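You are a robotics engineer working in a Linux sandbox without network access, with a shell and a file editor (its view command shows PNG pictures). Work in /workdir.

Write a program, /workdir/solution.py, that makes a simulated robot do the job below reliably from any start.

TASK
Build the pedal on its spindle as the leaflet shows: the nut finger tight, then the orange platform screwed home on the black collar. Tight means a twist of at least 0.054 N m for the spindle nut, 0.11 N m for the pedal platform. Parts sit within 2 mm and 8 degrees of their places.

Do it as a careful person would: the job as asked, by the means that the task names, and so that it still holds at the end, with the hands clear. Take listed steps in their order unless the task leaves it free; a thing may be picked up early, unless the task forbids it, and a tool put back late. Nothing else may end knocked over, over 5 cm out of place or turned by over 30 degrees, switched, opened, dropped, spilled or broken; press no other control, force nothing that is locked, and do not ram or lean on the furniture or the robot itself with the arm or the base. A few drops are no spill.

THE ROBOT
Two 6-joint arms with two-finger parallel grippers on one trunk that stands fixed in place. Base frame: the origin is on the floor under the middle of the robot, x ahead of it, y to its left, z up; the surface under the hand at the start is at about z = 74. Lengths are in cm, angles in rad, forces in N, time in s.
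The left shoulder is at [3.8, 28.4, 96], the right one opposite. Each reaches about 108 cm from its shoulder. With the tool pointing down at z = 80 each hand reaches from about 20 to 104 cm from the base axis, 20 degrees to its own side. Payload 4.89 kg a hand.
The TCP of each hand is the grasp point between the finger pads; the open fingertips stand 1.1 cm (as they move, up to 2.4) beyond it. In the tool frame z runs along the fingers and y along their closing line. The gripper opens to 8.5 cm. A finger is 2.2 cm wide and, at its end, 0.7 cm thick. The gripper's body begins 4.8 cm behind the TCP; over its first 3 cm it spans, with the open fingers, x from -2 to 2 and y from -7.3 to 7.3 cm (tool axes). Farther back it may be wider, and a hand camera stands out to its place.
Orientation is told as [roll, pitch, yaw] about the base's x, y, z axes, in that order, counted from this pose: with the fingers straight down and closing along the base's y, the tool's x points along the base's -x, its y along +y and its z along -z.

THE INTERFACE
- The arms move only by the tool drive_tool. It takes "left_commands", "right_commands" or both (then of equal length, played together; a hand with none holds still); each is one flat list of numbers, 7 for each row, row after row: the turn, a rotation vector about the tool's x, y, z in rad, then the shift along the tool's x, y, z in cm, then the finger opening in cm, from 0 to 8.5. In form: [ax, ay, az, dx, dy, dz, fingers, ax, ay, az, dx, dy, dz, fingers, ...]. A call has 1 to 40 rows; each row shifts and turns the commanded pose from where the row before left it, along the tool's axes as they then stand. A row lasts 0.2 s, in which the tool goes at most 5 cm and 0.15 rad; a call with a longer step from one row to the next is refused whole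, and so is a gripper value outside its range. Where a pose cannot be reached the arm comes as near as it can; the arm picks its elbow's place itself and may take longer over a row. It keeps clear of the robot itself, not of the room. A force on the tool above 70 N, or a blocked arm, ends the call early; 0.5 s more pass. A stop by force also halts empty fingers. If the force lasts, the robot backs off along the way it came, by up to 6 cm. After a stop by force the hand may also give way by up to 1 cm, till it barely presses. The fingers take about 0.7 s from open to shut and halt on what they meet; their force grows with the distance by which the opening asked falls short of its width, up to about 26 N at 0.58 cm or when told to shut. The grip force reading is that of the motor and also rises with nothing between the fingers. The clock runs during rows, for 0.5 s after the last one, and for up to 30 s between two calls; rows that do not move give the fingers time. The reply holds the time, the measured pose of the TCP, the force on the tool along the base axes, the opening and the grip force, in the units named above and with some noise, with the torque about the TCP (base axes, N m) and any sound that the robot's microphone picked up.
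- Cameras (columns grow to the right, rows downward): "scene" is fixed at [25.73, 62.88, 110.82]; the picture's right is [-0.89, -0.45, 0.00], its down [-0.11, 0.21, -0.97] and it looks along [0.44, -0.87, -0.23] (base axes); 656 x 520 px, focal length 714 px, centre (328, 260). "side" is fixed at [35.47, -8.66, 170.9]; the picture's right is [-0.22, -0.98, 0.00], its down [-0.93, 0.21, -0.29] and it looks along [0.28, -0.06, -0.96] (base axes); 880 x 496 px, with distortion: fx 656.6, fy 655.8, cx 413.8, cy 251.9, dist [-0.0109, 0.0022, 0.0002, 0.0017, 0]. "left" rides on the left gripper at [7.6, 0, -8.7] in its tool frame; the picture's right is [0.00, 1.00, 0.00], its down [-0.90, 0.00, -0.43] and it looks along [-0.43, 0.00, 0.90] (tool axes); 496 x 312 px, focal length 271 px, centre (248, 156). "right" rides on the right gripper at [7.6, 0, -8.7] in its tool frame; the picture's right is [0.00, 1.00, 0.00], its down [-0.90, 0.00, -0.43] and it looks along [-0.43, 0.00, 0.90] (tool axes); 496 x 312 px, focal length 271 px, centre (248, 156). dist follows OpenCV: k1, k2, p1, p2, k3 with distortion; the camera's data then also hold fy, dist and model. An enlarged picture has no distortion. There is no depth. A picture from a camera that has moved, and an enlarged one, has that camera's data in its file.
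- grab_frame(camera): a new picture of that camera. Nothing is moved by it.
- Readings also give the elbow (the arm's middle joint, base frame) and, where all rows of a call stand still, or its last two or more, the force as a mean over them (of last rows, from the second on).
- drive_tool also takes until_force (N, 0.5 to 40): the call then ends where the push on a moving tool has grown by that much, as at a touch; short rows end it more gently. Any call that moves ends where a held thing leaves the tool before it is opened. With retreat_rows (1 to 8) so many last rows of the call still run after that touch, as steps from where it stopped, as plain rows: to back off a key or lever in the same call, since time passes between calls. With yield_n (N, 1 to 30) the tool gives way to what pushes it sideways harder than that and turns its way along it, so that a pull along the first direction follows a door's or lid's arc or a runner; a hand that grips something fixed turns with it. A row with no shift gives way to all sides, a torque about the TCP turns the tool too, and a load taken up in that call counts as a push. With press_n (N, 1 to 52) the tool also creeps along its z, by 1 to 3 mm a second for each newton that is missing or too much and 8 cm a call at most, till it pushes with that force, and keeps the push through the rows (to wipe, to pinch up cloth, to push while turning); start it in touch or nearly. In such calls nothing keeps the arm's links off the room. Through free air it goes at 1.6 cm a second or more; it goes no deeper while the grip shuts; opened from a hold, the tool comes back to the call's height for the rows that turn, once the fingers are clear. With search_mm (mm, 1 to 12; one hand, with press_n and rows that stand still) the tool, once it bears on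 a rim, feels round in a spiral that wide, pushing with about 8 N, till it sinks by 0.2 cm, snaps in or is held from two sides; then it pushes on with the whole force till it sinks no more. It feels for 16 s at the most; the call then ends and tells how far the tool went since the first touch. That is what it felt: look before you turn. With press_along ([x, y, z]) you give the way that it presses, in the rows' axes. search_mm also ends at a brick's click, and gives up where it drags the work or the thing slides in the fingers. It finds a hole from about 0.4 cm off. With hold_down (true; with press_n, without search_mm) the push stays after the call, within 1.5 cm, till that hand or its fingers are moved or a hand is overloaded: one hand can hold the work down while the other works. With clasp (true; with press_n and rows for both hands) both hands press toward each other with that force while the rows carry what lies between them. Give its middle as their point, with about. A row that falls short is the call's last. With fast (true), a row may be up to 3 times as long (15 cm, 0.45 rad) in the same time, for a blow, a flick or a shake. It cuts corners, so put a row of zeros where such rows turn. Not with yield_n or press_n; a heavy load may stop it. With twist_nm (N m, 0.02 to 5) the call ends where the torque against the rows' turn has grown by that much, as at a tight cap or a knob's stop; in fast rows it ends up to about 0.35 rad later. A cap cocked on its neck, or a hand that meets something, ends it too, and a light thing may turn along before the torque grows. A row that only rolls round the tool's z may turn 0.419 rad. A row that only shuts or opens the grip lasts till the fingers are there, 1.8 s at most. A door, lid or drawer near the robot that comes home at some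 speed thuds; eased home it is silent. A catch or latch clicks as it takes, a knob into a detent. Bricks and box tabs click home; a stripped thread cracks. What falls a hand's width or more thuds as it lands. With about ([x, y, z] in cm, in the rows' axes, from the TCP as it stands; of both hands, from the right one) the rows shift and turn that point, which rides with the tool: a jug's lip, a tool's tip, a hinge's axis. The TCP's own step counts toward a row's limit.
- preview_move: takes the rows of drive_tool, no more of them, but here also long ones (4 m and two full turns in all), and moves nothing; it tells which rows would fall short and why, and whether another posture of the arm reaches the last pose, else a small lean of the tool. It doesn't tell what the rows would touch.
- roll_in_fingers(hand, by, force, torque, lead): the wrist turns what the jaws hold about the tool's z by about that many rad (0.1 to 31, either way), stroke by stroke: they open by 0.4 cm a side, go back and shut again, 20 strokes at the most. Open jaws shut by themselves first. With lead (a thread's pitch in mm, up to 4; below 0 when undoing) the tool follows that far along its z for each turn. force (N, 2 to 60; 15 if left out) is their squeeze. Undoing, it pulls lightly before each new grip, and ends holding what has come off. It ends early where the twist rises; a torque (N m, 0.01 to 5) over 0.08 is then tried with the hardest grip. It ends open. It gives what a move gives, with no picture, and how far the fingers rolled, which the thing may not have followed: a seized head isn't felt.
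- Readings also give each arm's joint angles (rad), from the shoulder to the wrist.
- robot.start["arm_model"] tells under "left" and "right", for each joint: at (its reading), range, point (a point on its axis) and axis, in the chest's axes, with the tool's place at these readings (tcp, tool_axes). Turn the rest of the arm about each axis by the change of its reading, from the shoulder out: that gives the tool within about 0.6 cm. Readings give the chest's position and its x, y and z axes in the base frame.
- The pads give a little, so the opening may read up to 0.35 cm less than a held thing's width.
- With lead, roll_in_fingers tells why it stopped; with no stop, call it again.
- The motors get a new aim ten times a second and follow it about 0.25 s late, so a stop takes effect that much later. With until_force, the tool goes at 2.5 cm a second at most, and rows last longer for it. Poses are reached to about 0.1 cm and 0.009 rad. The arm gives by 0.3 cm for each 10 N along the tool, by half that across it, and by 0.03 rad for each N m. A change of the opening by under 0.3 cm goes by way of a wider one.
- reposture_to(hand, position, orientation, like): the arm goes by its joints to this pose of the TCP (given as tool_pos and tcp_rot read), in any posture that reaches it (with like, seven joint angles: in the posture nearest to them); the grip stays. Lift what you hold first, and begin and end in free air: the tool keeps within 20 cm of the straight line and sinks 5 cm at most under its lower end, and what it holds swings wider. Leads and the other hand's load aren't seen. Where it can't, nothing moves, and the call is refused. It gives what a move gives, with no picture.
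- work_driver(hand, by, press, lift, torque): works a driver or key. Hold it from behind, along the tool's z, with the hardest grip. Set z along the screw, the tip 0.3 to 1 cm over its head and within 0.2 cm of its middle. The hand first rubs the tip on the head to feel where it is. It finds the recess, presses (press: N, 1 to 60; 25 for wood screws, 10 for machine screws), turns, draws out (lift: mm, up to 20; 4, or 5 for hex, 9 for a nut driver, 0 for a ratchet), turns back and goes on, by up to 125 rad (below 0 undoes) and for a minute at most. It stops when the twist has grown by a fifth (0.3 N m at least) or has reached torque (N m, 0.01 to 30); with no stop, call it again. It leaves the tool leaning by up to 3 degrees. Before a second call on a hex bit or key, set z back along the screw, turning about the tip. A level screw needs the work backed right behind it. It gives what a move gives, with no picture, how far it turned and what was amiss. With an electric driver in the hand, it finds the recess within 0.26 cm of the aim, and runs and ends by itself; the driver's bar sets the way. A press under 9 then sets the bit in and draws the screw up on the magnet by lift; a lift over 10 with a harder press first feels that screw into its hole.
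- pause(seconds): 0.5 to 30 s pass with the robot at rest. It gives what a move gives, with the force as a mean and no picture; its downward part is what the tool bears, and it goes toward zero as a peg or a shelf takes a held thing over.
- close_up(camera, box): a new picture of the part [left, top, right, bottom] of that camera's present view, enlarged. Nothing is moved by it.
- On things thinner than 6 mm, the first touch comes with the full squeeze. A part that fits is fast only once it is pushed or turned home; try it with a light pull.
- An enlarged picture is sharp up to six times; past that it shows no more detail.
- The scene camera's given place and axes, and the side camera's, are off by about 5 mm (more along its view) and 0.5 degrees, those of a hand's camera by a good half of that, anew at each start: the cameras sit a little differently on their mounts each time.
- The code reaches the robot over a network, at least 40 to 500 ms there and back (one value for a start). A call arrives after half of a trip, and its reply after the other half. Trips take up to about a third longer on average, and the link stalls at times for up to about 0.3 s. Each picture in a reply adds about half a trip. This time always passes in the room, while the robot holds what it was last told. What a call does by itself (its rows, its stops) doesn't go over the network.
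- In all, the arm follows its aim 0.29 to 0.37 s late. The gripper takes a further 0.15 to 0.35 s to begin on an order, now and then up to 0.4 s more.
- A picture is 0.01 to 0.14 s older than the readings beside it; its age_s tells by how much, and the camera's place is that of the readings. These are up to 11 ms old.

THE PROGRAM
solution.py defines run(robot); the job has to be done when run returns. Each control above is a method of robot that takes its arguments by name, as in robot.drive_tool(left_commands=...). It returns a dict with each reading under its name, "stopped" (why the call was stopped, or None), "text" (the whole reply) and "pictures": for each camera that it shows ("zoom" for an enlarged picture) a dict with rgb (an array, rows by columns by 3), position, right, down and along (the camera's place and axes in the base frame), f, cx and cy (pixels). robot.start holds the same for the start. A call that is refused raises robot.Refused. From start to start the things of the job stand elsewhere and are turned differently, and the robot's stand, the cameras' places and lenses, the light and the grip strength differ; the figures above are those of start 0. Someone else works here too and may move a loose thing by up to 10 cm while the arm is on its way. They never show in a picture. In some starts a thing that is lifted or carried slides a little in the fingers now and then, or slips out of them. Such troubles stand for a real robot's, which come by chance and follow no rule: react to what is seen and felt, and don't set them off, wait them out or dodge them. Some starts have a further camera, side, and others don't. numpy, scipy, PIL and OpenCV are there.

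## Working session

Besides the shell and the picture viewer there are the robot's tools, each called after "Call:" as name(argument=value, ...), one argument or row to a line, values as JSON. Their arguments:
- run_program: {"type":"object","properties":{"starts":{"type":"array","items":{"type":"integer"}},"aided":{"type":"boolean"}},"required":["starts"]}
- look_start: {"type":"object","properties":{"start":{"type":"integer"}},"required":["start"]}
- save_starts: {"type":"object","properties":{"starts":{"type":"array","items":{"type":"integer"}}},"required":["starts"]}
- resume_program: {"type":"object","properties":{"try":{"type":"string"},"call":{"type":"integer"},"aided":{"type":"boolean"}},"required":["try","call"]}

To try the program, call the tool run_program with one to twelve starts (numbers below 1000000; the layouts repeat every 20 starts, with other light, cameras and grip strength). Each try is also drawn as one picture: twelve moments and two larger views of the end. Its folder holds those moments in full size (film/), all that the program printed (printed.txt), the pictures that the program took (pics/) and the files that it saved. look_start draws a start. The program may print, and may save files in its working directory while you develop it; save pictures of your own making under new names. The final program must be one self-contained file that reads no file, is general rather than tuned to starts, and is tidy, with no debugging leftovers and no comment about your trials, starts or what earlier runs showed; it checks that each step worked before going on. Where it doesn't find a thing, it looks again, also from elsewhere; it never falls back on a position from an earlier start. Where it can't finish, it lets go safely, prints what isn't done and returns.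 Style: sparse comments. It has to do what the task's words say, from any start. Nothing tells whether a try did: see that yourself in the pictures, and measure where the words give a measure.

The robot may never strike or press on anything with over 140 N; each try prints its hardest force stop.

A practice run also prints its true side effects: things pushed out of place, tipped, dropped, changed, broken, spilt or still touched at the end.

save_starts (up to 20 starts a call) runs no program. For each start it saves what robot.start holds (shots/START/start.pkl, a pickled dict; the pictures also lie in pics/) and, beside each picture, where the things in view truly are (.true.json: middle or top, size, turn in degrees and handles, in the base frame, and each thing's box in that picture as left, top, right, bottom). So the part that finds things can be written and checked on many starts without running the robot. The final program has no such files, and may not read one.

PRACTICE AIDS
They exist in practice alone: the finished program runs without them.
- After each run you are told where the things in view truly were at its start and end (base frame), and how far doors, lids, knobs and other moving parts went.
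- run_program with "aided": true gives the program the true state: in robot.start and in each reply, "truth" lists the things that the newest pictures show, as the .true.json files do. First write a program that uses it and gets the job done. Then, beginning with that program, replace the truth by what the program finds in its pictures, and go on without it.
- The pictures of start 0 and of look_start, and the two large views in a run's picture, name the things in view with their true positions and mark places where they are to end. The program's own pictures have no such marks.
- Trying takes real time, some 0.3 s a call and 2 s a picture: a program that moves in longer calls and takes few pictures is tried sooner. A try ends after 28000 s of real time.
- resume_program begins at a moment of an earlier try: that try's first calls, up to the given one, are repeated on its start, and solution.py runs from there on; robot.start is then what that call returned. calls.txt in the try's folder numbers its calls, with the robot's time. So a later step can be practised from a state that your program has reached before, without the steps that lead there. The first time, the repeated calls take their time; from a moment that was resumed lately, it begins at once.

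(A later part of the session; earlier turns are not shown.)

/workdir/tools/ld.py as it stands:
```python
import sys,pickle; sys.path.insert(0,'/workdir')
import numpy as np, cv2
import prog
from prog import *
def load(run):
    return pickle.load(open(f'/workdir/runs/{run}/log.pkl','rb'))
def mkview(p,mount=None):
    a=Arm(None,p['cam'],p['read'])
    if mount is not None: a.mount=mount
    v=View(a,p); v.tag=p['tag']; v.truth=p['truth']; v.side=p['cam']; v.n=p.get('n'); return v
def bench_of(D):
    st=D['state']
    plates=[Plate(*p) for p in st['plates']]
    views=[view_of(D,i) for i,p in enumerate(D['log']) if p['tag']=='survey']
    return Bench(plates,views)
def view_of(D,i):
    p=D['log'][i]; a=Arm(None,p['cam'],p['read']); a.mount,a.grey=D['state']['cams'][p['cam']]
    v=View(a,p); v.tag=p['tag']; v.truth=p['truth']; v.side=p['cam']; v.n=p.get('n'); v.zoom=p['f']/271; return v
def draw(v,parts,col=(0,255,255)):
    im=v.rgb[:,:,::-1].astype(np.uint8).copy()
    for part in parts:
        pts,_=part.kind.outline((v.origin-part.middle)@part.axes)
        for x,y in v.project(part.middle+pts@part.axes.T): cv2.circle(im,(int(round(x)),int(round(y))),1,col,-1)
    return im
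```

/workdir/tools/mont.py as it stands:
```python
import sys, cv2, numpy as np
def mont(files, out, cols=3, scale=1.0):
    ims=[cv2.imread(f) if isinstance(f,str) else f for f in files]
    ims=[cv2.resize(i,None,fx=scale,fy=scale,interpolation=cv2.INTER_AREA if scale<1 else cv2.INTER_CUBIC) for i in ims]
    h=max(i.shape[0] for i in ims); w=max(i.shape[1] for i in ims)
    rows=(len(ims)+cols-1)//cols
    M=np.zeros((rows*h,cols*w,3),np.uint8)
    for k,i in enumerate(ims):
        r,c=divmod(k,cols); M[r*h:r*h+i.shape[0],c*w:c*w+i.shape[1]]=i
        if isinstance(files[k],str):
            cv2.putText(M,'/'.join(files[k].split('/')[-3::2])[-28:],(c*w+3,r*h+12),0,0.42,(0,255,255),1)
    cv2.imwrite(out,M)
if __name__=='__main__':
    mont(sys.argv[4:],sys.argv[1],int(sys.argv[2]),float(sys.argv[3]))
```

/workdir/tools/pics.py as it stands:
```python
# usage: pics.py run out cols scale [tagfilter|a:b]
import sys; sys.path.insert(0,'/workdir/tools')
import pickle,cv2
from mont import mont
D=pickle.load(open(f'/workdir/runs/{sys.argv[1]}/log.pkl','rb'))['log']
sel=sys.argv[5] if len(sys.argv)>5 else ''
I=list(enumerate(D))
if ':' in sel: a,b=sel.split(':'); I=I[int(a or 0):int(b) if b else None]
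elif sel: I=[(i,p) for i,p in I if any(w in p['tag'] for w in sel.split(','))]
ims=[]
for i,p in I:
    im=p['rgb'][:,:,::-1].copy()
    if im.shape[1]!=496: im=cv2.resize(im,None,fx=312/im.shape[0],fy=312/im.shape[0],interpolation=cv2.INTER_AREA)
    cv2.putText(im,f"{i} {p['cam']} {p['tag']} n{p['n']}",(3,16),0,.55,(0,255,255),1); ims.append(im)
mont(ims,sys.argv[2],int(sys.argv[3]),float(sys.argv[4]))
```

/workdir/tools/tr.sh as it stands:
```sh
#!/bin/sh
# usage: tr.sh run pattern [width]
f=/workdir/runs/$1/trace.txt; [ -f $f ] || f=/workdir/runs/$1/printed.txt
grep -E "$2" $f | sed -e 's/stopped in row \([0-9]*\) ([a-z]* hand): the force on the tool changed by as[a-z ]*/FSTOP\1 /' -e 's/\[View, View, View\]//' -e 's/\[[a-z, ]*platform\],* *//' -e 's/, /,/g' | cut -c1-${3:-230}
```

View /tmp/a.png

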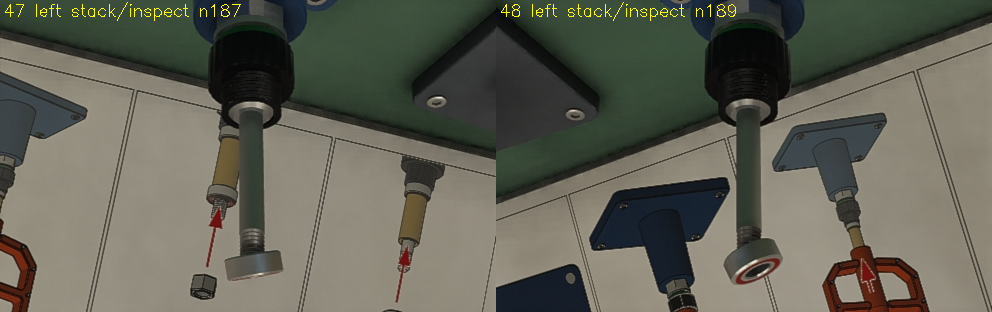

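View /tmp/b.png

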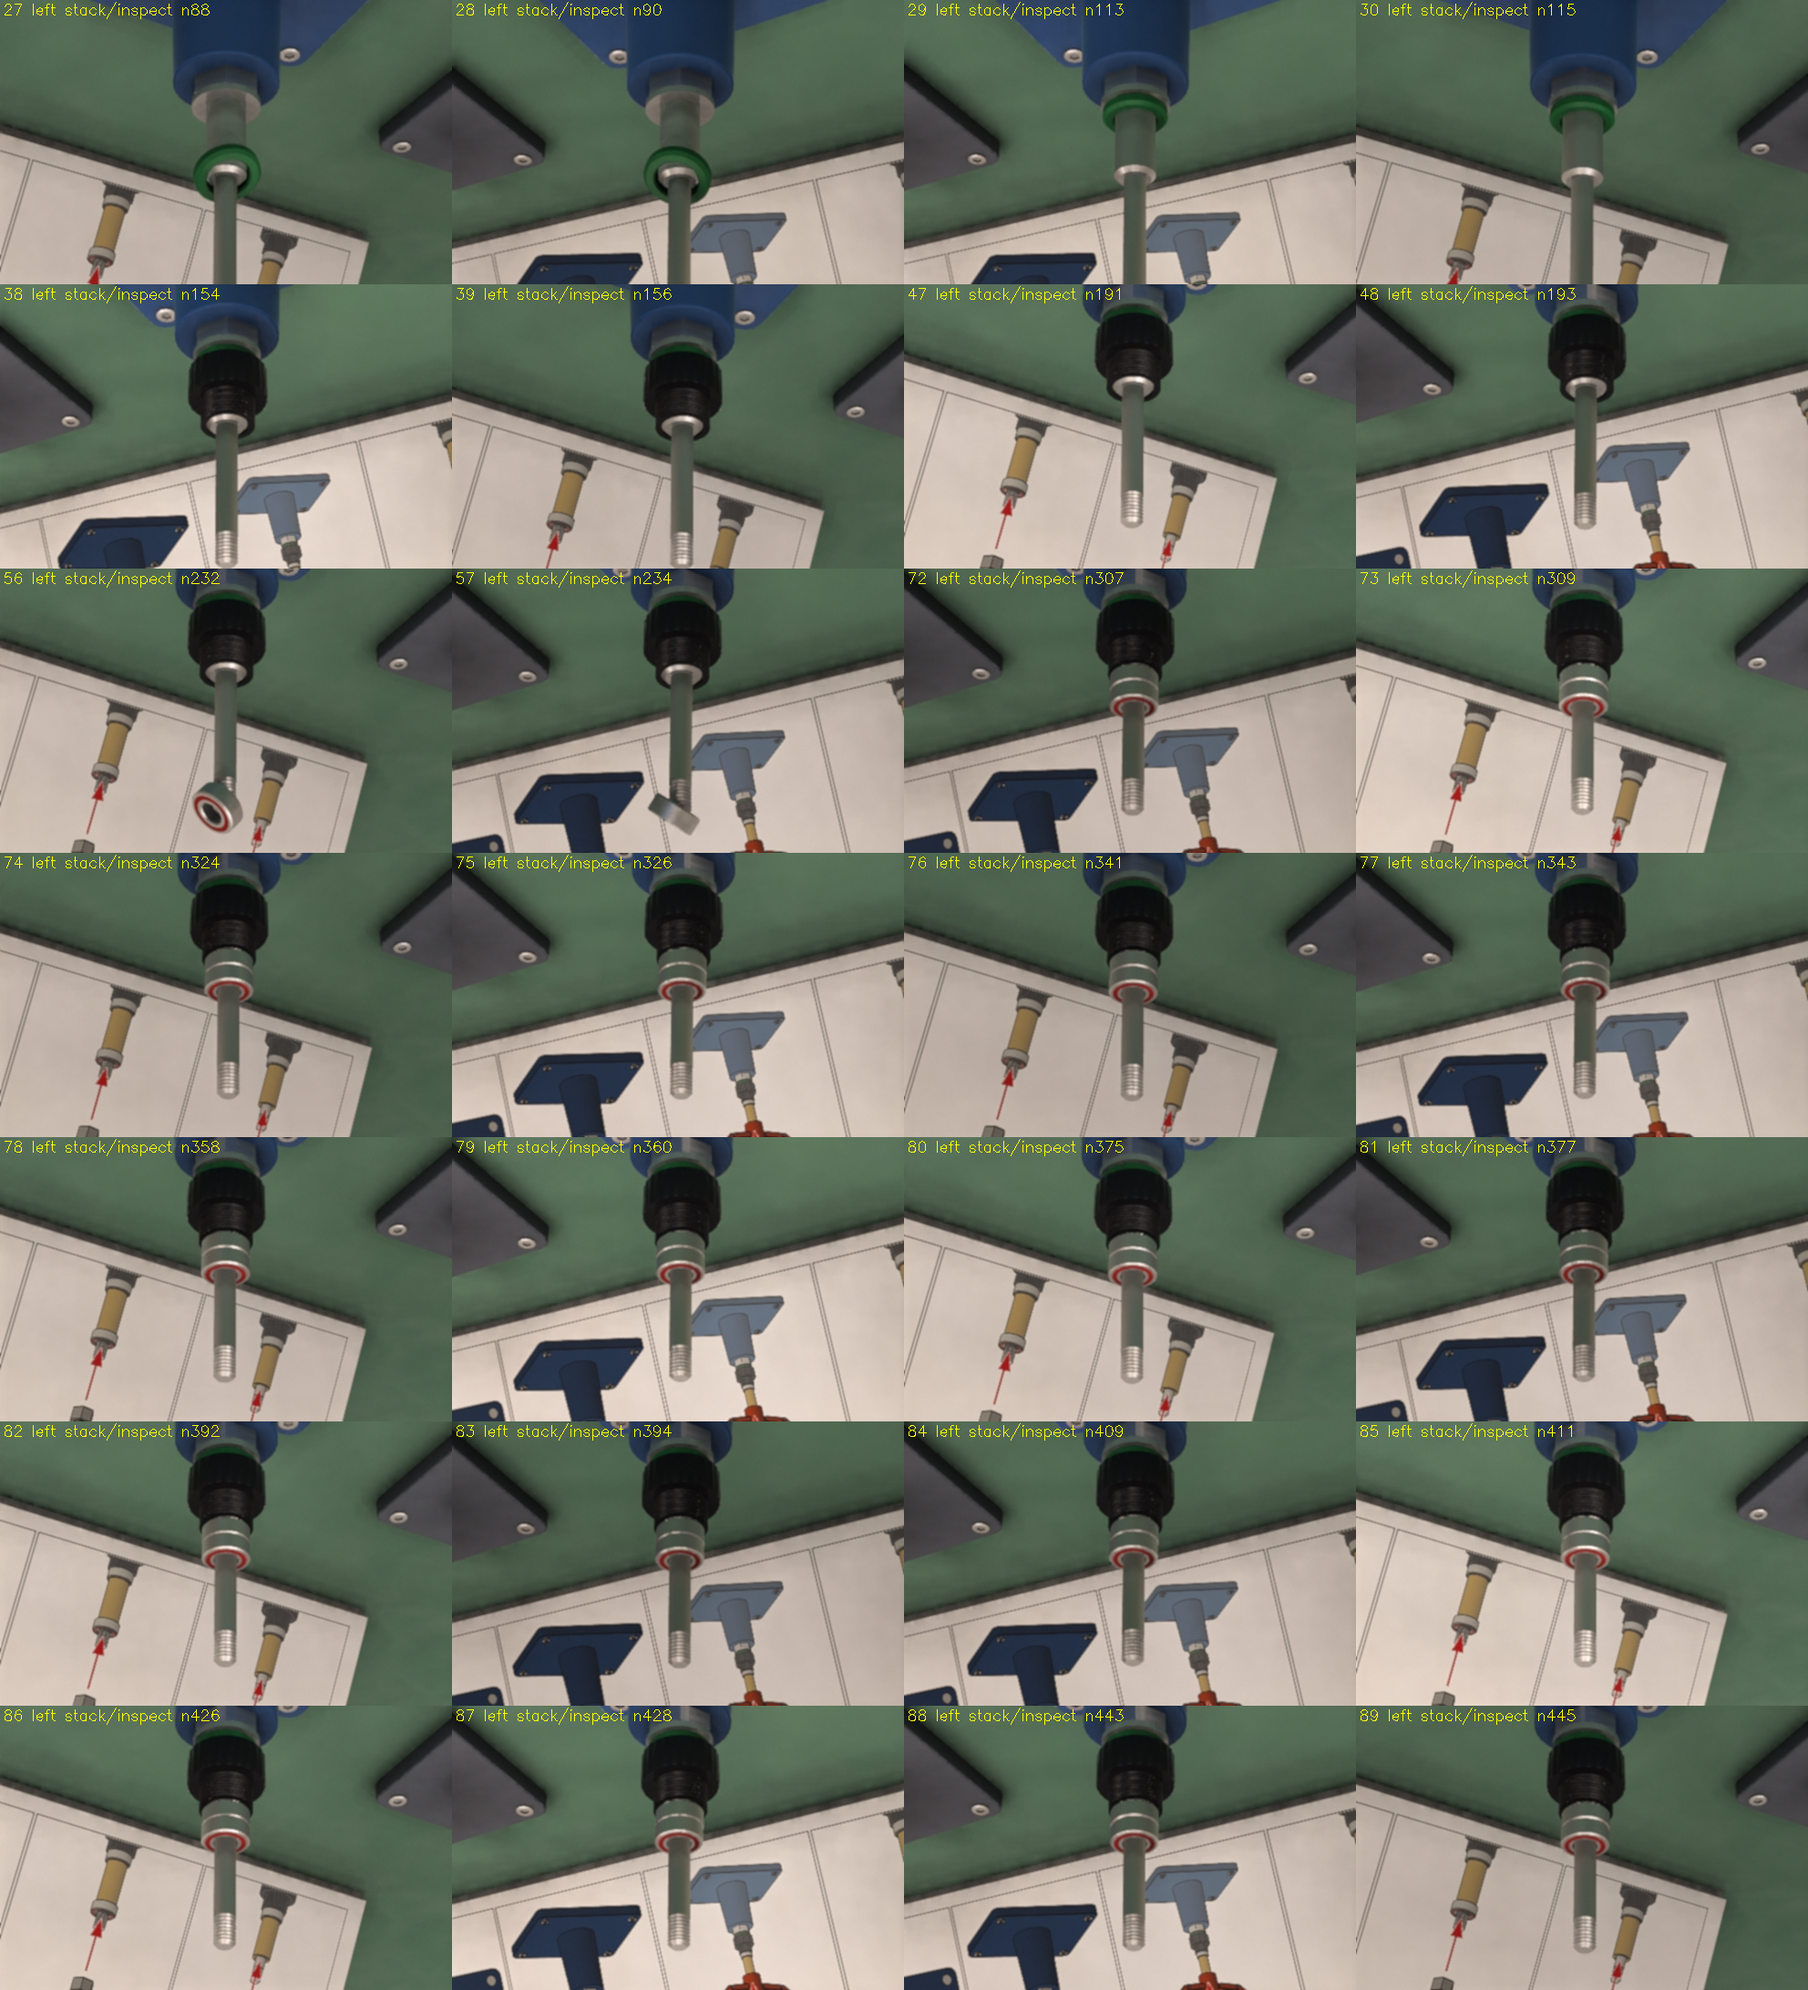

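```bash
cd /workdir; for s in 3 13; do echo == $s; sh tools/tr.sh 033_start$s 'DROP|inspect|RAISED|stack|examine|detect|STOP' 220 | sed -e 's/| at.*gap/gap/' | tail -42; done
```

```text
== 3
n296 t484   detect([bearing,sleeve,nut],) -> []
n305 t494   detect([bearing,sleeve,nut],) -> [<nut [62.73,-18.07,75.23] tilt0 yaw44 m0.64 e3.5>]
n314 t507   detect([bearing,sleeve,nut],) -> [<sleeve [63.17,13.95,77.18] tilt0 yaw0 m0.67 e4.5>]
n324 t518   detect([bearing,sleeve,nut],) -> []
n333 t528   detect([bearing,sleeve,nut],) -> [<sleeve [63.22,13.97,77.18] tilt0 yaw0 m0.72 e4.8>]
n342 t539   detect([bearing,sleeve,nut],) -> [<bearing [47.24,2.77,74.33] tilt0 yaw0 m0.71 e7.0>]
n351 t550   l.examine(<bearing [47.24,2.77,74.33] tilt0 yaw0 m0.71 e7.0>) -> <bearing [47.22,2.8,74.33] tilt0 yaw0 m0.76 e7.8> gap8.51/0.0 pic93 TRUE b
n372 t596  l.inspect(bearing,7.800) -> <bearing [64.15,-2.02,82.96] tilt1 yaw0 m0.56 e4.5> gap8.5/0.1 pic96 TRUE bearing [64.2,-2.0,82.9] y-177 t0
n372 t596 stack -> None
n372 t596 stack(sleeve,8.300)
n381 t606   detect([sleeve,bearing,nut],) -> [<sleeve [63.18,13.98,77.18] tilt0 yaw0 m0.69 e4.5>]
n390 t617   l.examine(<sleeve [63.18,13.98,77.18] tilt0 yaw0 m0.69 e4.5>) -> <sleeve [63.19,13.98,77.18] tilt0 yaw0 m0.68 e4.1> gap8.5/0.1 pic102 TRUE s
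      DROP sleeve at [-0.02,-0.01,12.69]
n413 t655  l.inspect(sleeve,8.300) -> <sleeve [64.21,-2.03,84.25] tilt1 yaw-0 m0.59 e3.6> gap8.47/0.0 pic105 TRUE sleeve [64.2,-2.0,84.3] y-83 t0
n413 t655 stack -> None
n413 t655 stack(bearing,10.500)
n422 t665   detect([bearing,nut],) -> []
n431 t676   detect([bearing,nut],) -> []
n440 t686   detect([bearing,nut],) -> []
n449 t696   detect([bearing,nut],) -> []
n458 t706   detect([bearing,nut],) -> []
n467 t717   detect([bearing,nut],) -> []
n476 t727   detect([bearing,nut],) -> []
n485 t739   detect([bearing,nut],) -> []
n494 t750   detect([bearing,nut],) -> []
n503 t764   detect([bearing,nut],) -> []
n512 t775   detect([bearing,nut],) -> []
n521 t786   detect([bearing,nut],) -> [<nut [62.71,-18.08,75.23] tilt0 yaw45 m0.62 e3.3>]
n531 t799   detect([bearing,nut],) -> []
n540 t811   detect([bearing,nut],) -> []
n549 t822   detect([bearing,nut],) -> [<bearing [59.42,-39.2,74.95] tilt65 yaw-0 m0.54 e3.6>,<nut [62.74,-18.1,75.23] tilt0 yaw45 m0.63 e3.5>,<bearing [59.29,-36.97,74.72] tilt90 yaw172 m0.48 e2.8>,<nut [52.88,-37.02,74.
n559 t822   l.examine(<bearing [59.42,-39.2,74.95] tilt65 yaw-0 m0.54 e3.6>) -> None gap8.47/0.1
n569 t822   l.examine(<bearing [59.29,-36.97,74.72] tilt90 yaw172 m0.48 e2.8>) -> None gap8.47/0.1
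n583 t837   detect([bearing,nut],[View,View]) -> [<nut [69.92,-47.34,74.7] tilt53 yaw11 m0.59 e1.6>,<nut [92.91,-30.8,74.62] tilt90 yaw69 m0.42 e0.3>] cpu4
n599 t852   detect([bearing,nut],[View]) -> []
n609 t852   detect([bearing,nut],[]) -> []
n619 t852   detect([bearing,nut],[]) -> []
n629 t852   detect([bearing,nut],[]) -> []
n639 t852   detect([bearing,nut],[]) -> []
n639  l.fetch(bearing,[bearing,nut]) RAISED GiveUp no bearing is to be found where the fingers can take it
n639 stack(bearing,10.500) RAISED GiveUp no bearing is to be found where the fingers can take it
n643 recover(right) RAISED Mishap a pose is out of reach
== 13
n154 t251 stack -> None
n154 t251 stack(bearing,7.800)
n163 t260   detect([bearing,sleeve,nut],) -> [<bearing [58.21,11.5,76.29] tilt0 yaw0 m0.77 e8.7>,<bearing [63.93,17.01,75.09] tilt0 yaw0 m0.75 e7.7>,<sleeve [63.19,14.0,77.14] tilt0 yaw0 m0.71 e4.6>] cpu4
n172 t272   l.examine(<bearing [58.21,11.5,76.29] tilt0 yaw0 m0.77 e8.7>) -> <bearing [58.18,11.49,76.29] tilt0 yaw0 m0.78 e8.1> gap8.5/0.0 pic45 TRUE be
      DROP bearing at [0.06,0.08,12.65]
n195 t309  l.inspect(bearing,7.800) -> None gap8.49/0.0 pic48
n204 t318   detect([bearing,sleeve,nut],) -> []
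n213 t330   l.examine(<bearing [63.93,17.01,75.09] tilt0 yaw0 m0.75 e7.7>) -> <bearing [63.92,17.01,75.09] tilt0 yaw0 m0.76 e7.9> gap8.49/0.0 pic54 TRU
n234 t368  l.inspect(bearing,7.800) -> <bearing [64.2,-1.99,82.9] tilt0 yaw-0 m0.53 e4.1> gap8.53/0.0 pic57 TRUE bearing [64.2,-2.0,82.9] y-131 t0
n234 t368 stack -> None
n234 t368 stack(sleeve,8.300)
n243 t377   detect([sleeve,bearing,nut],) -> [<sleeve [63.16,14.01,77.14] tilt0 yaw0 m0.70 e4.5>] cpu4
n252 t390   l.examine(<sleeve [63.16,14.01,77.14] tilt0 yaw0 m0.70 e4.5>) -> <sleeve [63.18,14.01,77.14] tilt0 yaw0 m0.68 e4.1> gap8.53/0.0 pic63 TRUE s
      DROP sleeve at [0.14,0.04,12.97]
n275 t425  l.inspect(sleeve,8.300) -> None gap8.53/0.0 pic66
n284 t434   detect([sleeve,bearing,nut],) -> [<sleeve [72.58,-0.28,74.54] tilt90 yaw-176 m0.60 e3.6>]
n293 t445   l.examine(<sleeve [72.58,-0.28,74.54] tilt90 yaw-176 m0.60 e3.6>) -> <sleeve [72.59,-0.27,74.54] tilt90 yaw-177 m0.63 e3.8> gap8.53/0.1 pic72
n302 t454   detect([sleeve,bearing,nut],) -> [<sleeve [72.62,-0.24,74.54] tilt90 yaw3 m0.47 e1.9>]
n311 t464   l.examine(<sleeve [72.62,-0.24,74.54] tilt90 yaw3 m0.47 e1.9>) -> <sleeve [72.58,-0.26,74.54] tilt90 yaw-177 m0.60 e3.6> gap8.53/0.2 pic78
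n320 t473   detect([sleeve,bearing,nut],) -> [<sleeve [72.58,-0.27,74.54] tilt90 yaw-176 m0.61 e3.6>]
n329 t482   detect([sleeve,bearing,nut],) -> []
n338 t493   detect([sleeve,bearing,nut],) -> [<nut [59.85,-20.89,75.19] tilt0 yaw29 m0.67 e3.7>]
n347 t506   detect([sleeve,bearing,nut],) -> [<sleeve [72.57,-0.3,74.54] tilt90 yaw3 m0.60 e3.4>]
n357 t515   detect([sleeve,bearing,nut],) -> []
n366 t525   detect([sleeve,bearing,nut],) -> []
n375 t535   detect([sleeve,bearing,nut],) -> []
n384 t545   detect([sleeve,bearing,nut],) -> []
n393 t558   detect([sleeve,bearing,nut],) -> []
n402 t570   detect([sleeve,bearing,nut],) -> [<nut [59.82,-20.89,75.19] tilt0 yaw29 m0.73 e4.1>,<bearing [59.51,-39.32,74.75] tilt66 yaw-0 m0.53 e3.5>,<nut [58.9,-36.86,74.63] tilt62 yaw-8 m0.47 e1.4>,<nut [52.91,-37.02,
n412 t570   l.examine(<sleeve [52.89,-38.49,74.54] tilt90 yaw92 m0.31 e0.7>) -> None gap8.53/0.2
n421 t585   detect([sleeve,bearing,nut],) -> [] cpu4
n434 t597   detect([sleeve,bearing,nut],[View,View]) -> [<nut [95.79,-27.75,74.57] tilt90 yaw80 m0.35 e0.3>,<nut [89.65,-36.87,74.71] tilt56 yaw-106 m0.39 e0.2>] cpu5
n443 t612   detect([sleeve,bearing,nut],) -> [] cpu3
n459 t631   detect([sleeve,bearing,nut],[View]) -> []
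n469 t644   detect([sleeve,bearing,nut],) -> []
n479 t644   detect([sleeve,bearing,nut],[]) -> []
n491 t653   detect([sleeve,bearing,nut],[View]) -> [<bearing [58.73,-42.84,74.46] tilt36 yaw0 m0.66 e7.0>,<bearing [58.57,-39.03,74.6] tilt37 yaw-31 m0.62 e6.5>,<bearing [59.57,-58.3,74.52] tilt31 yaw-30 m0.63 e3.6>,<sle
n503 t657   l.examine(<sleeve [52.84,-38.7,74.69] tilt78 yaw-96 m0.57 e3.2>) -> None gap8.53/0.0 pic122
n512 t657   detect([sleeve,bearing,nut],[]) -> []
n522 t657   detect([sleeve,bearing,nut],[]) -> []
n522  l.fetch(sleeve,[sleeve,bearing,nut]) RAISED GiveUp no sleeve is to be found where the fingers can take it
n522 stack(sleeve,8.300) RAISED GiveUp no sleeve is to be found where the fingers can take it
```

```bash
cd /workdir; cat tools/regrasp.py; python tools/pics.py 033_start13 /tmp/a.png 3 1 67:73
```

```text
"""usage: regrasp.py run... : grasps for the examined fallen platforms"""
import sys,re,time; sys.path.insert(0,'/workdir/tools')
from ld import *
from devrun import fmt,short
from multiprocessing import Pool
def one(run):
    D=load(run); b=bench_of(D); out=[]; seen=[]
    b.fitted=[Part(k,b.spindle(s+k.half),np.eye(3)) for k,s in STACK+[(NUT,NUT_SEAT)]]
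    for l in open(f'/workdir/runs/{run}/trace.txt'):
        m=re.search(r'examine\(<platform .*-> <platform (\[.*?\]) tilt(\d+).*pic(\d+)',l)
        if not m or m.group(2)=='0': continue
        c=np.array(eval(m.group(1)))
        if any(apart(c,s)<1 for s in seen): continue
        seen.append(c)
        i=int(m.group(3)); vs=[view_of(D,j) for j in range(i-2,i+1) if 'examine' in D['log'][j]['tag']]
        p=fit_part(PLATFORM,c,vs,b); t=time.process_time(); R=Relief(b,p.middle,p)
        s=f"{run} {i} {(p.middle-b.spindle(0)).round(1)} t{np.degrees(p.tilt):.0f}"
        for f in mounting_grasps,shifting_grasps:
            G=sorted(f(p,b,R),key=lambda o:-o[0]); s+=f' | {len(G)}'
            if G:
                g=G[0][1]; L=Load(p,*g[:3]); tip=(g.tcp+g.axes[:,2]*1.8-p.middle)@p.axes
                s+=f' m{G[0][0]:.1f} {fmt(g.axes)} w{g.width} op{g.opening:.1f} at{tip.round(1)} up{L.upright_pitch():.2f}'
                if f is shifting_grasps: s+=f' flat{(L.resting_axes()@L.axes)[2,0]:.2f}'
            s+=f' {time.process_time()-t:.0f}s'
        out.append(s)
    return out
if __name__=='__main__':
    for o in Pool(2).map(one,sys.argv[1:]): print('\n'.join(o))
```

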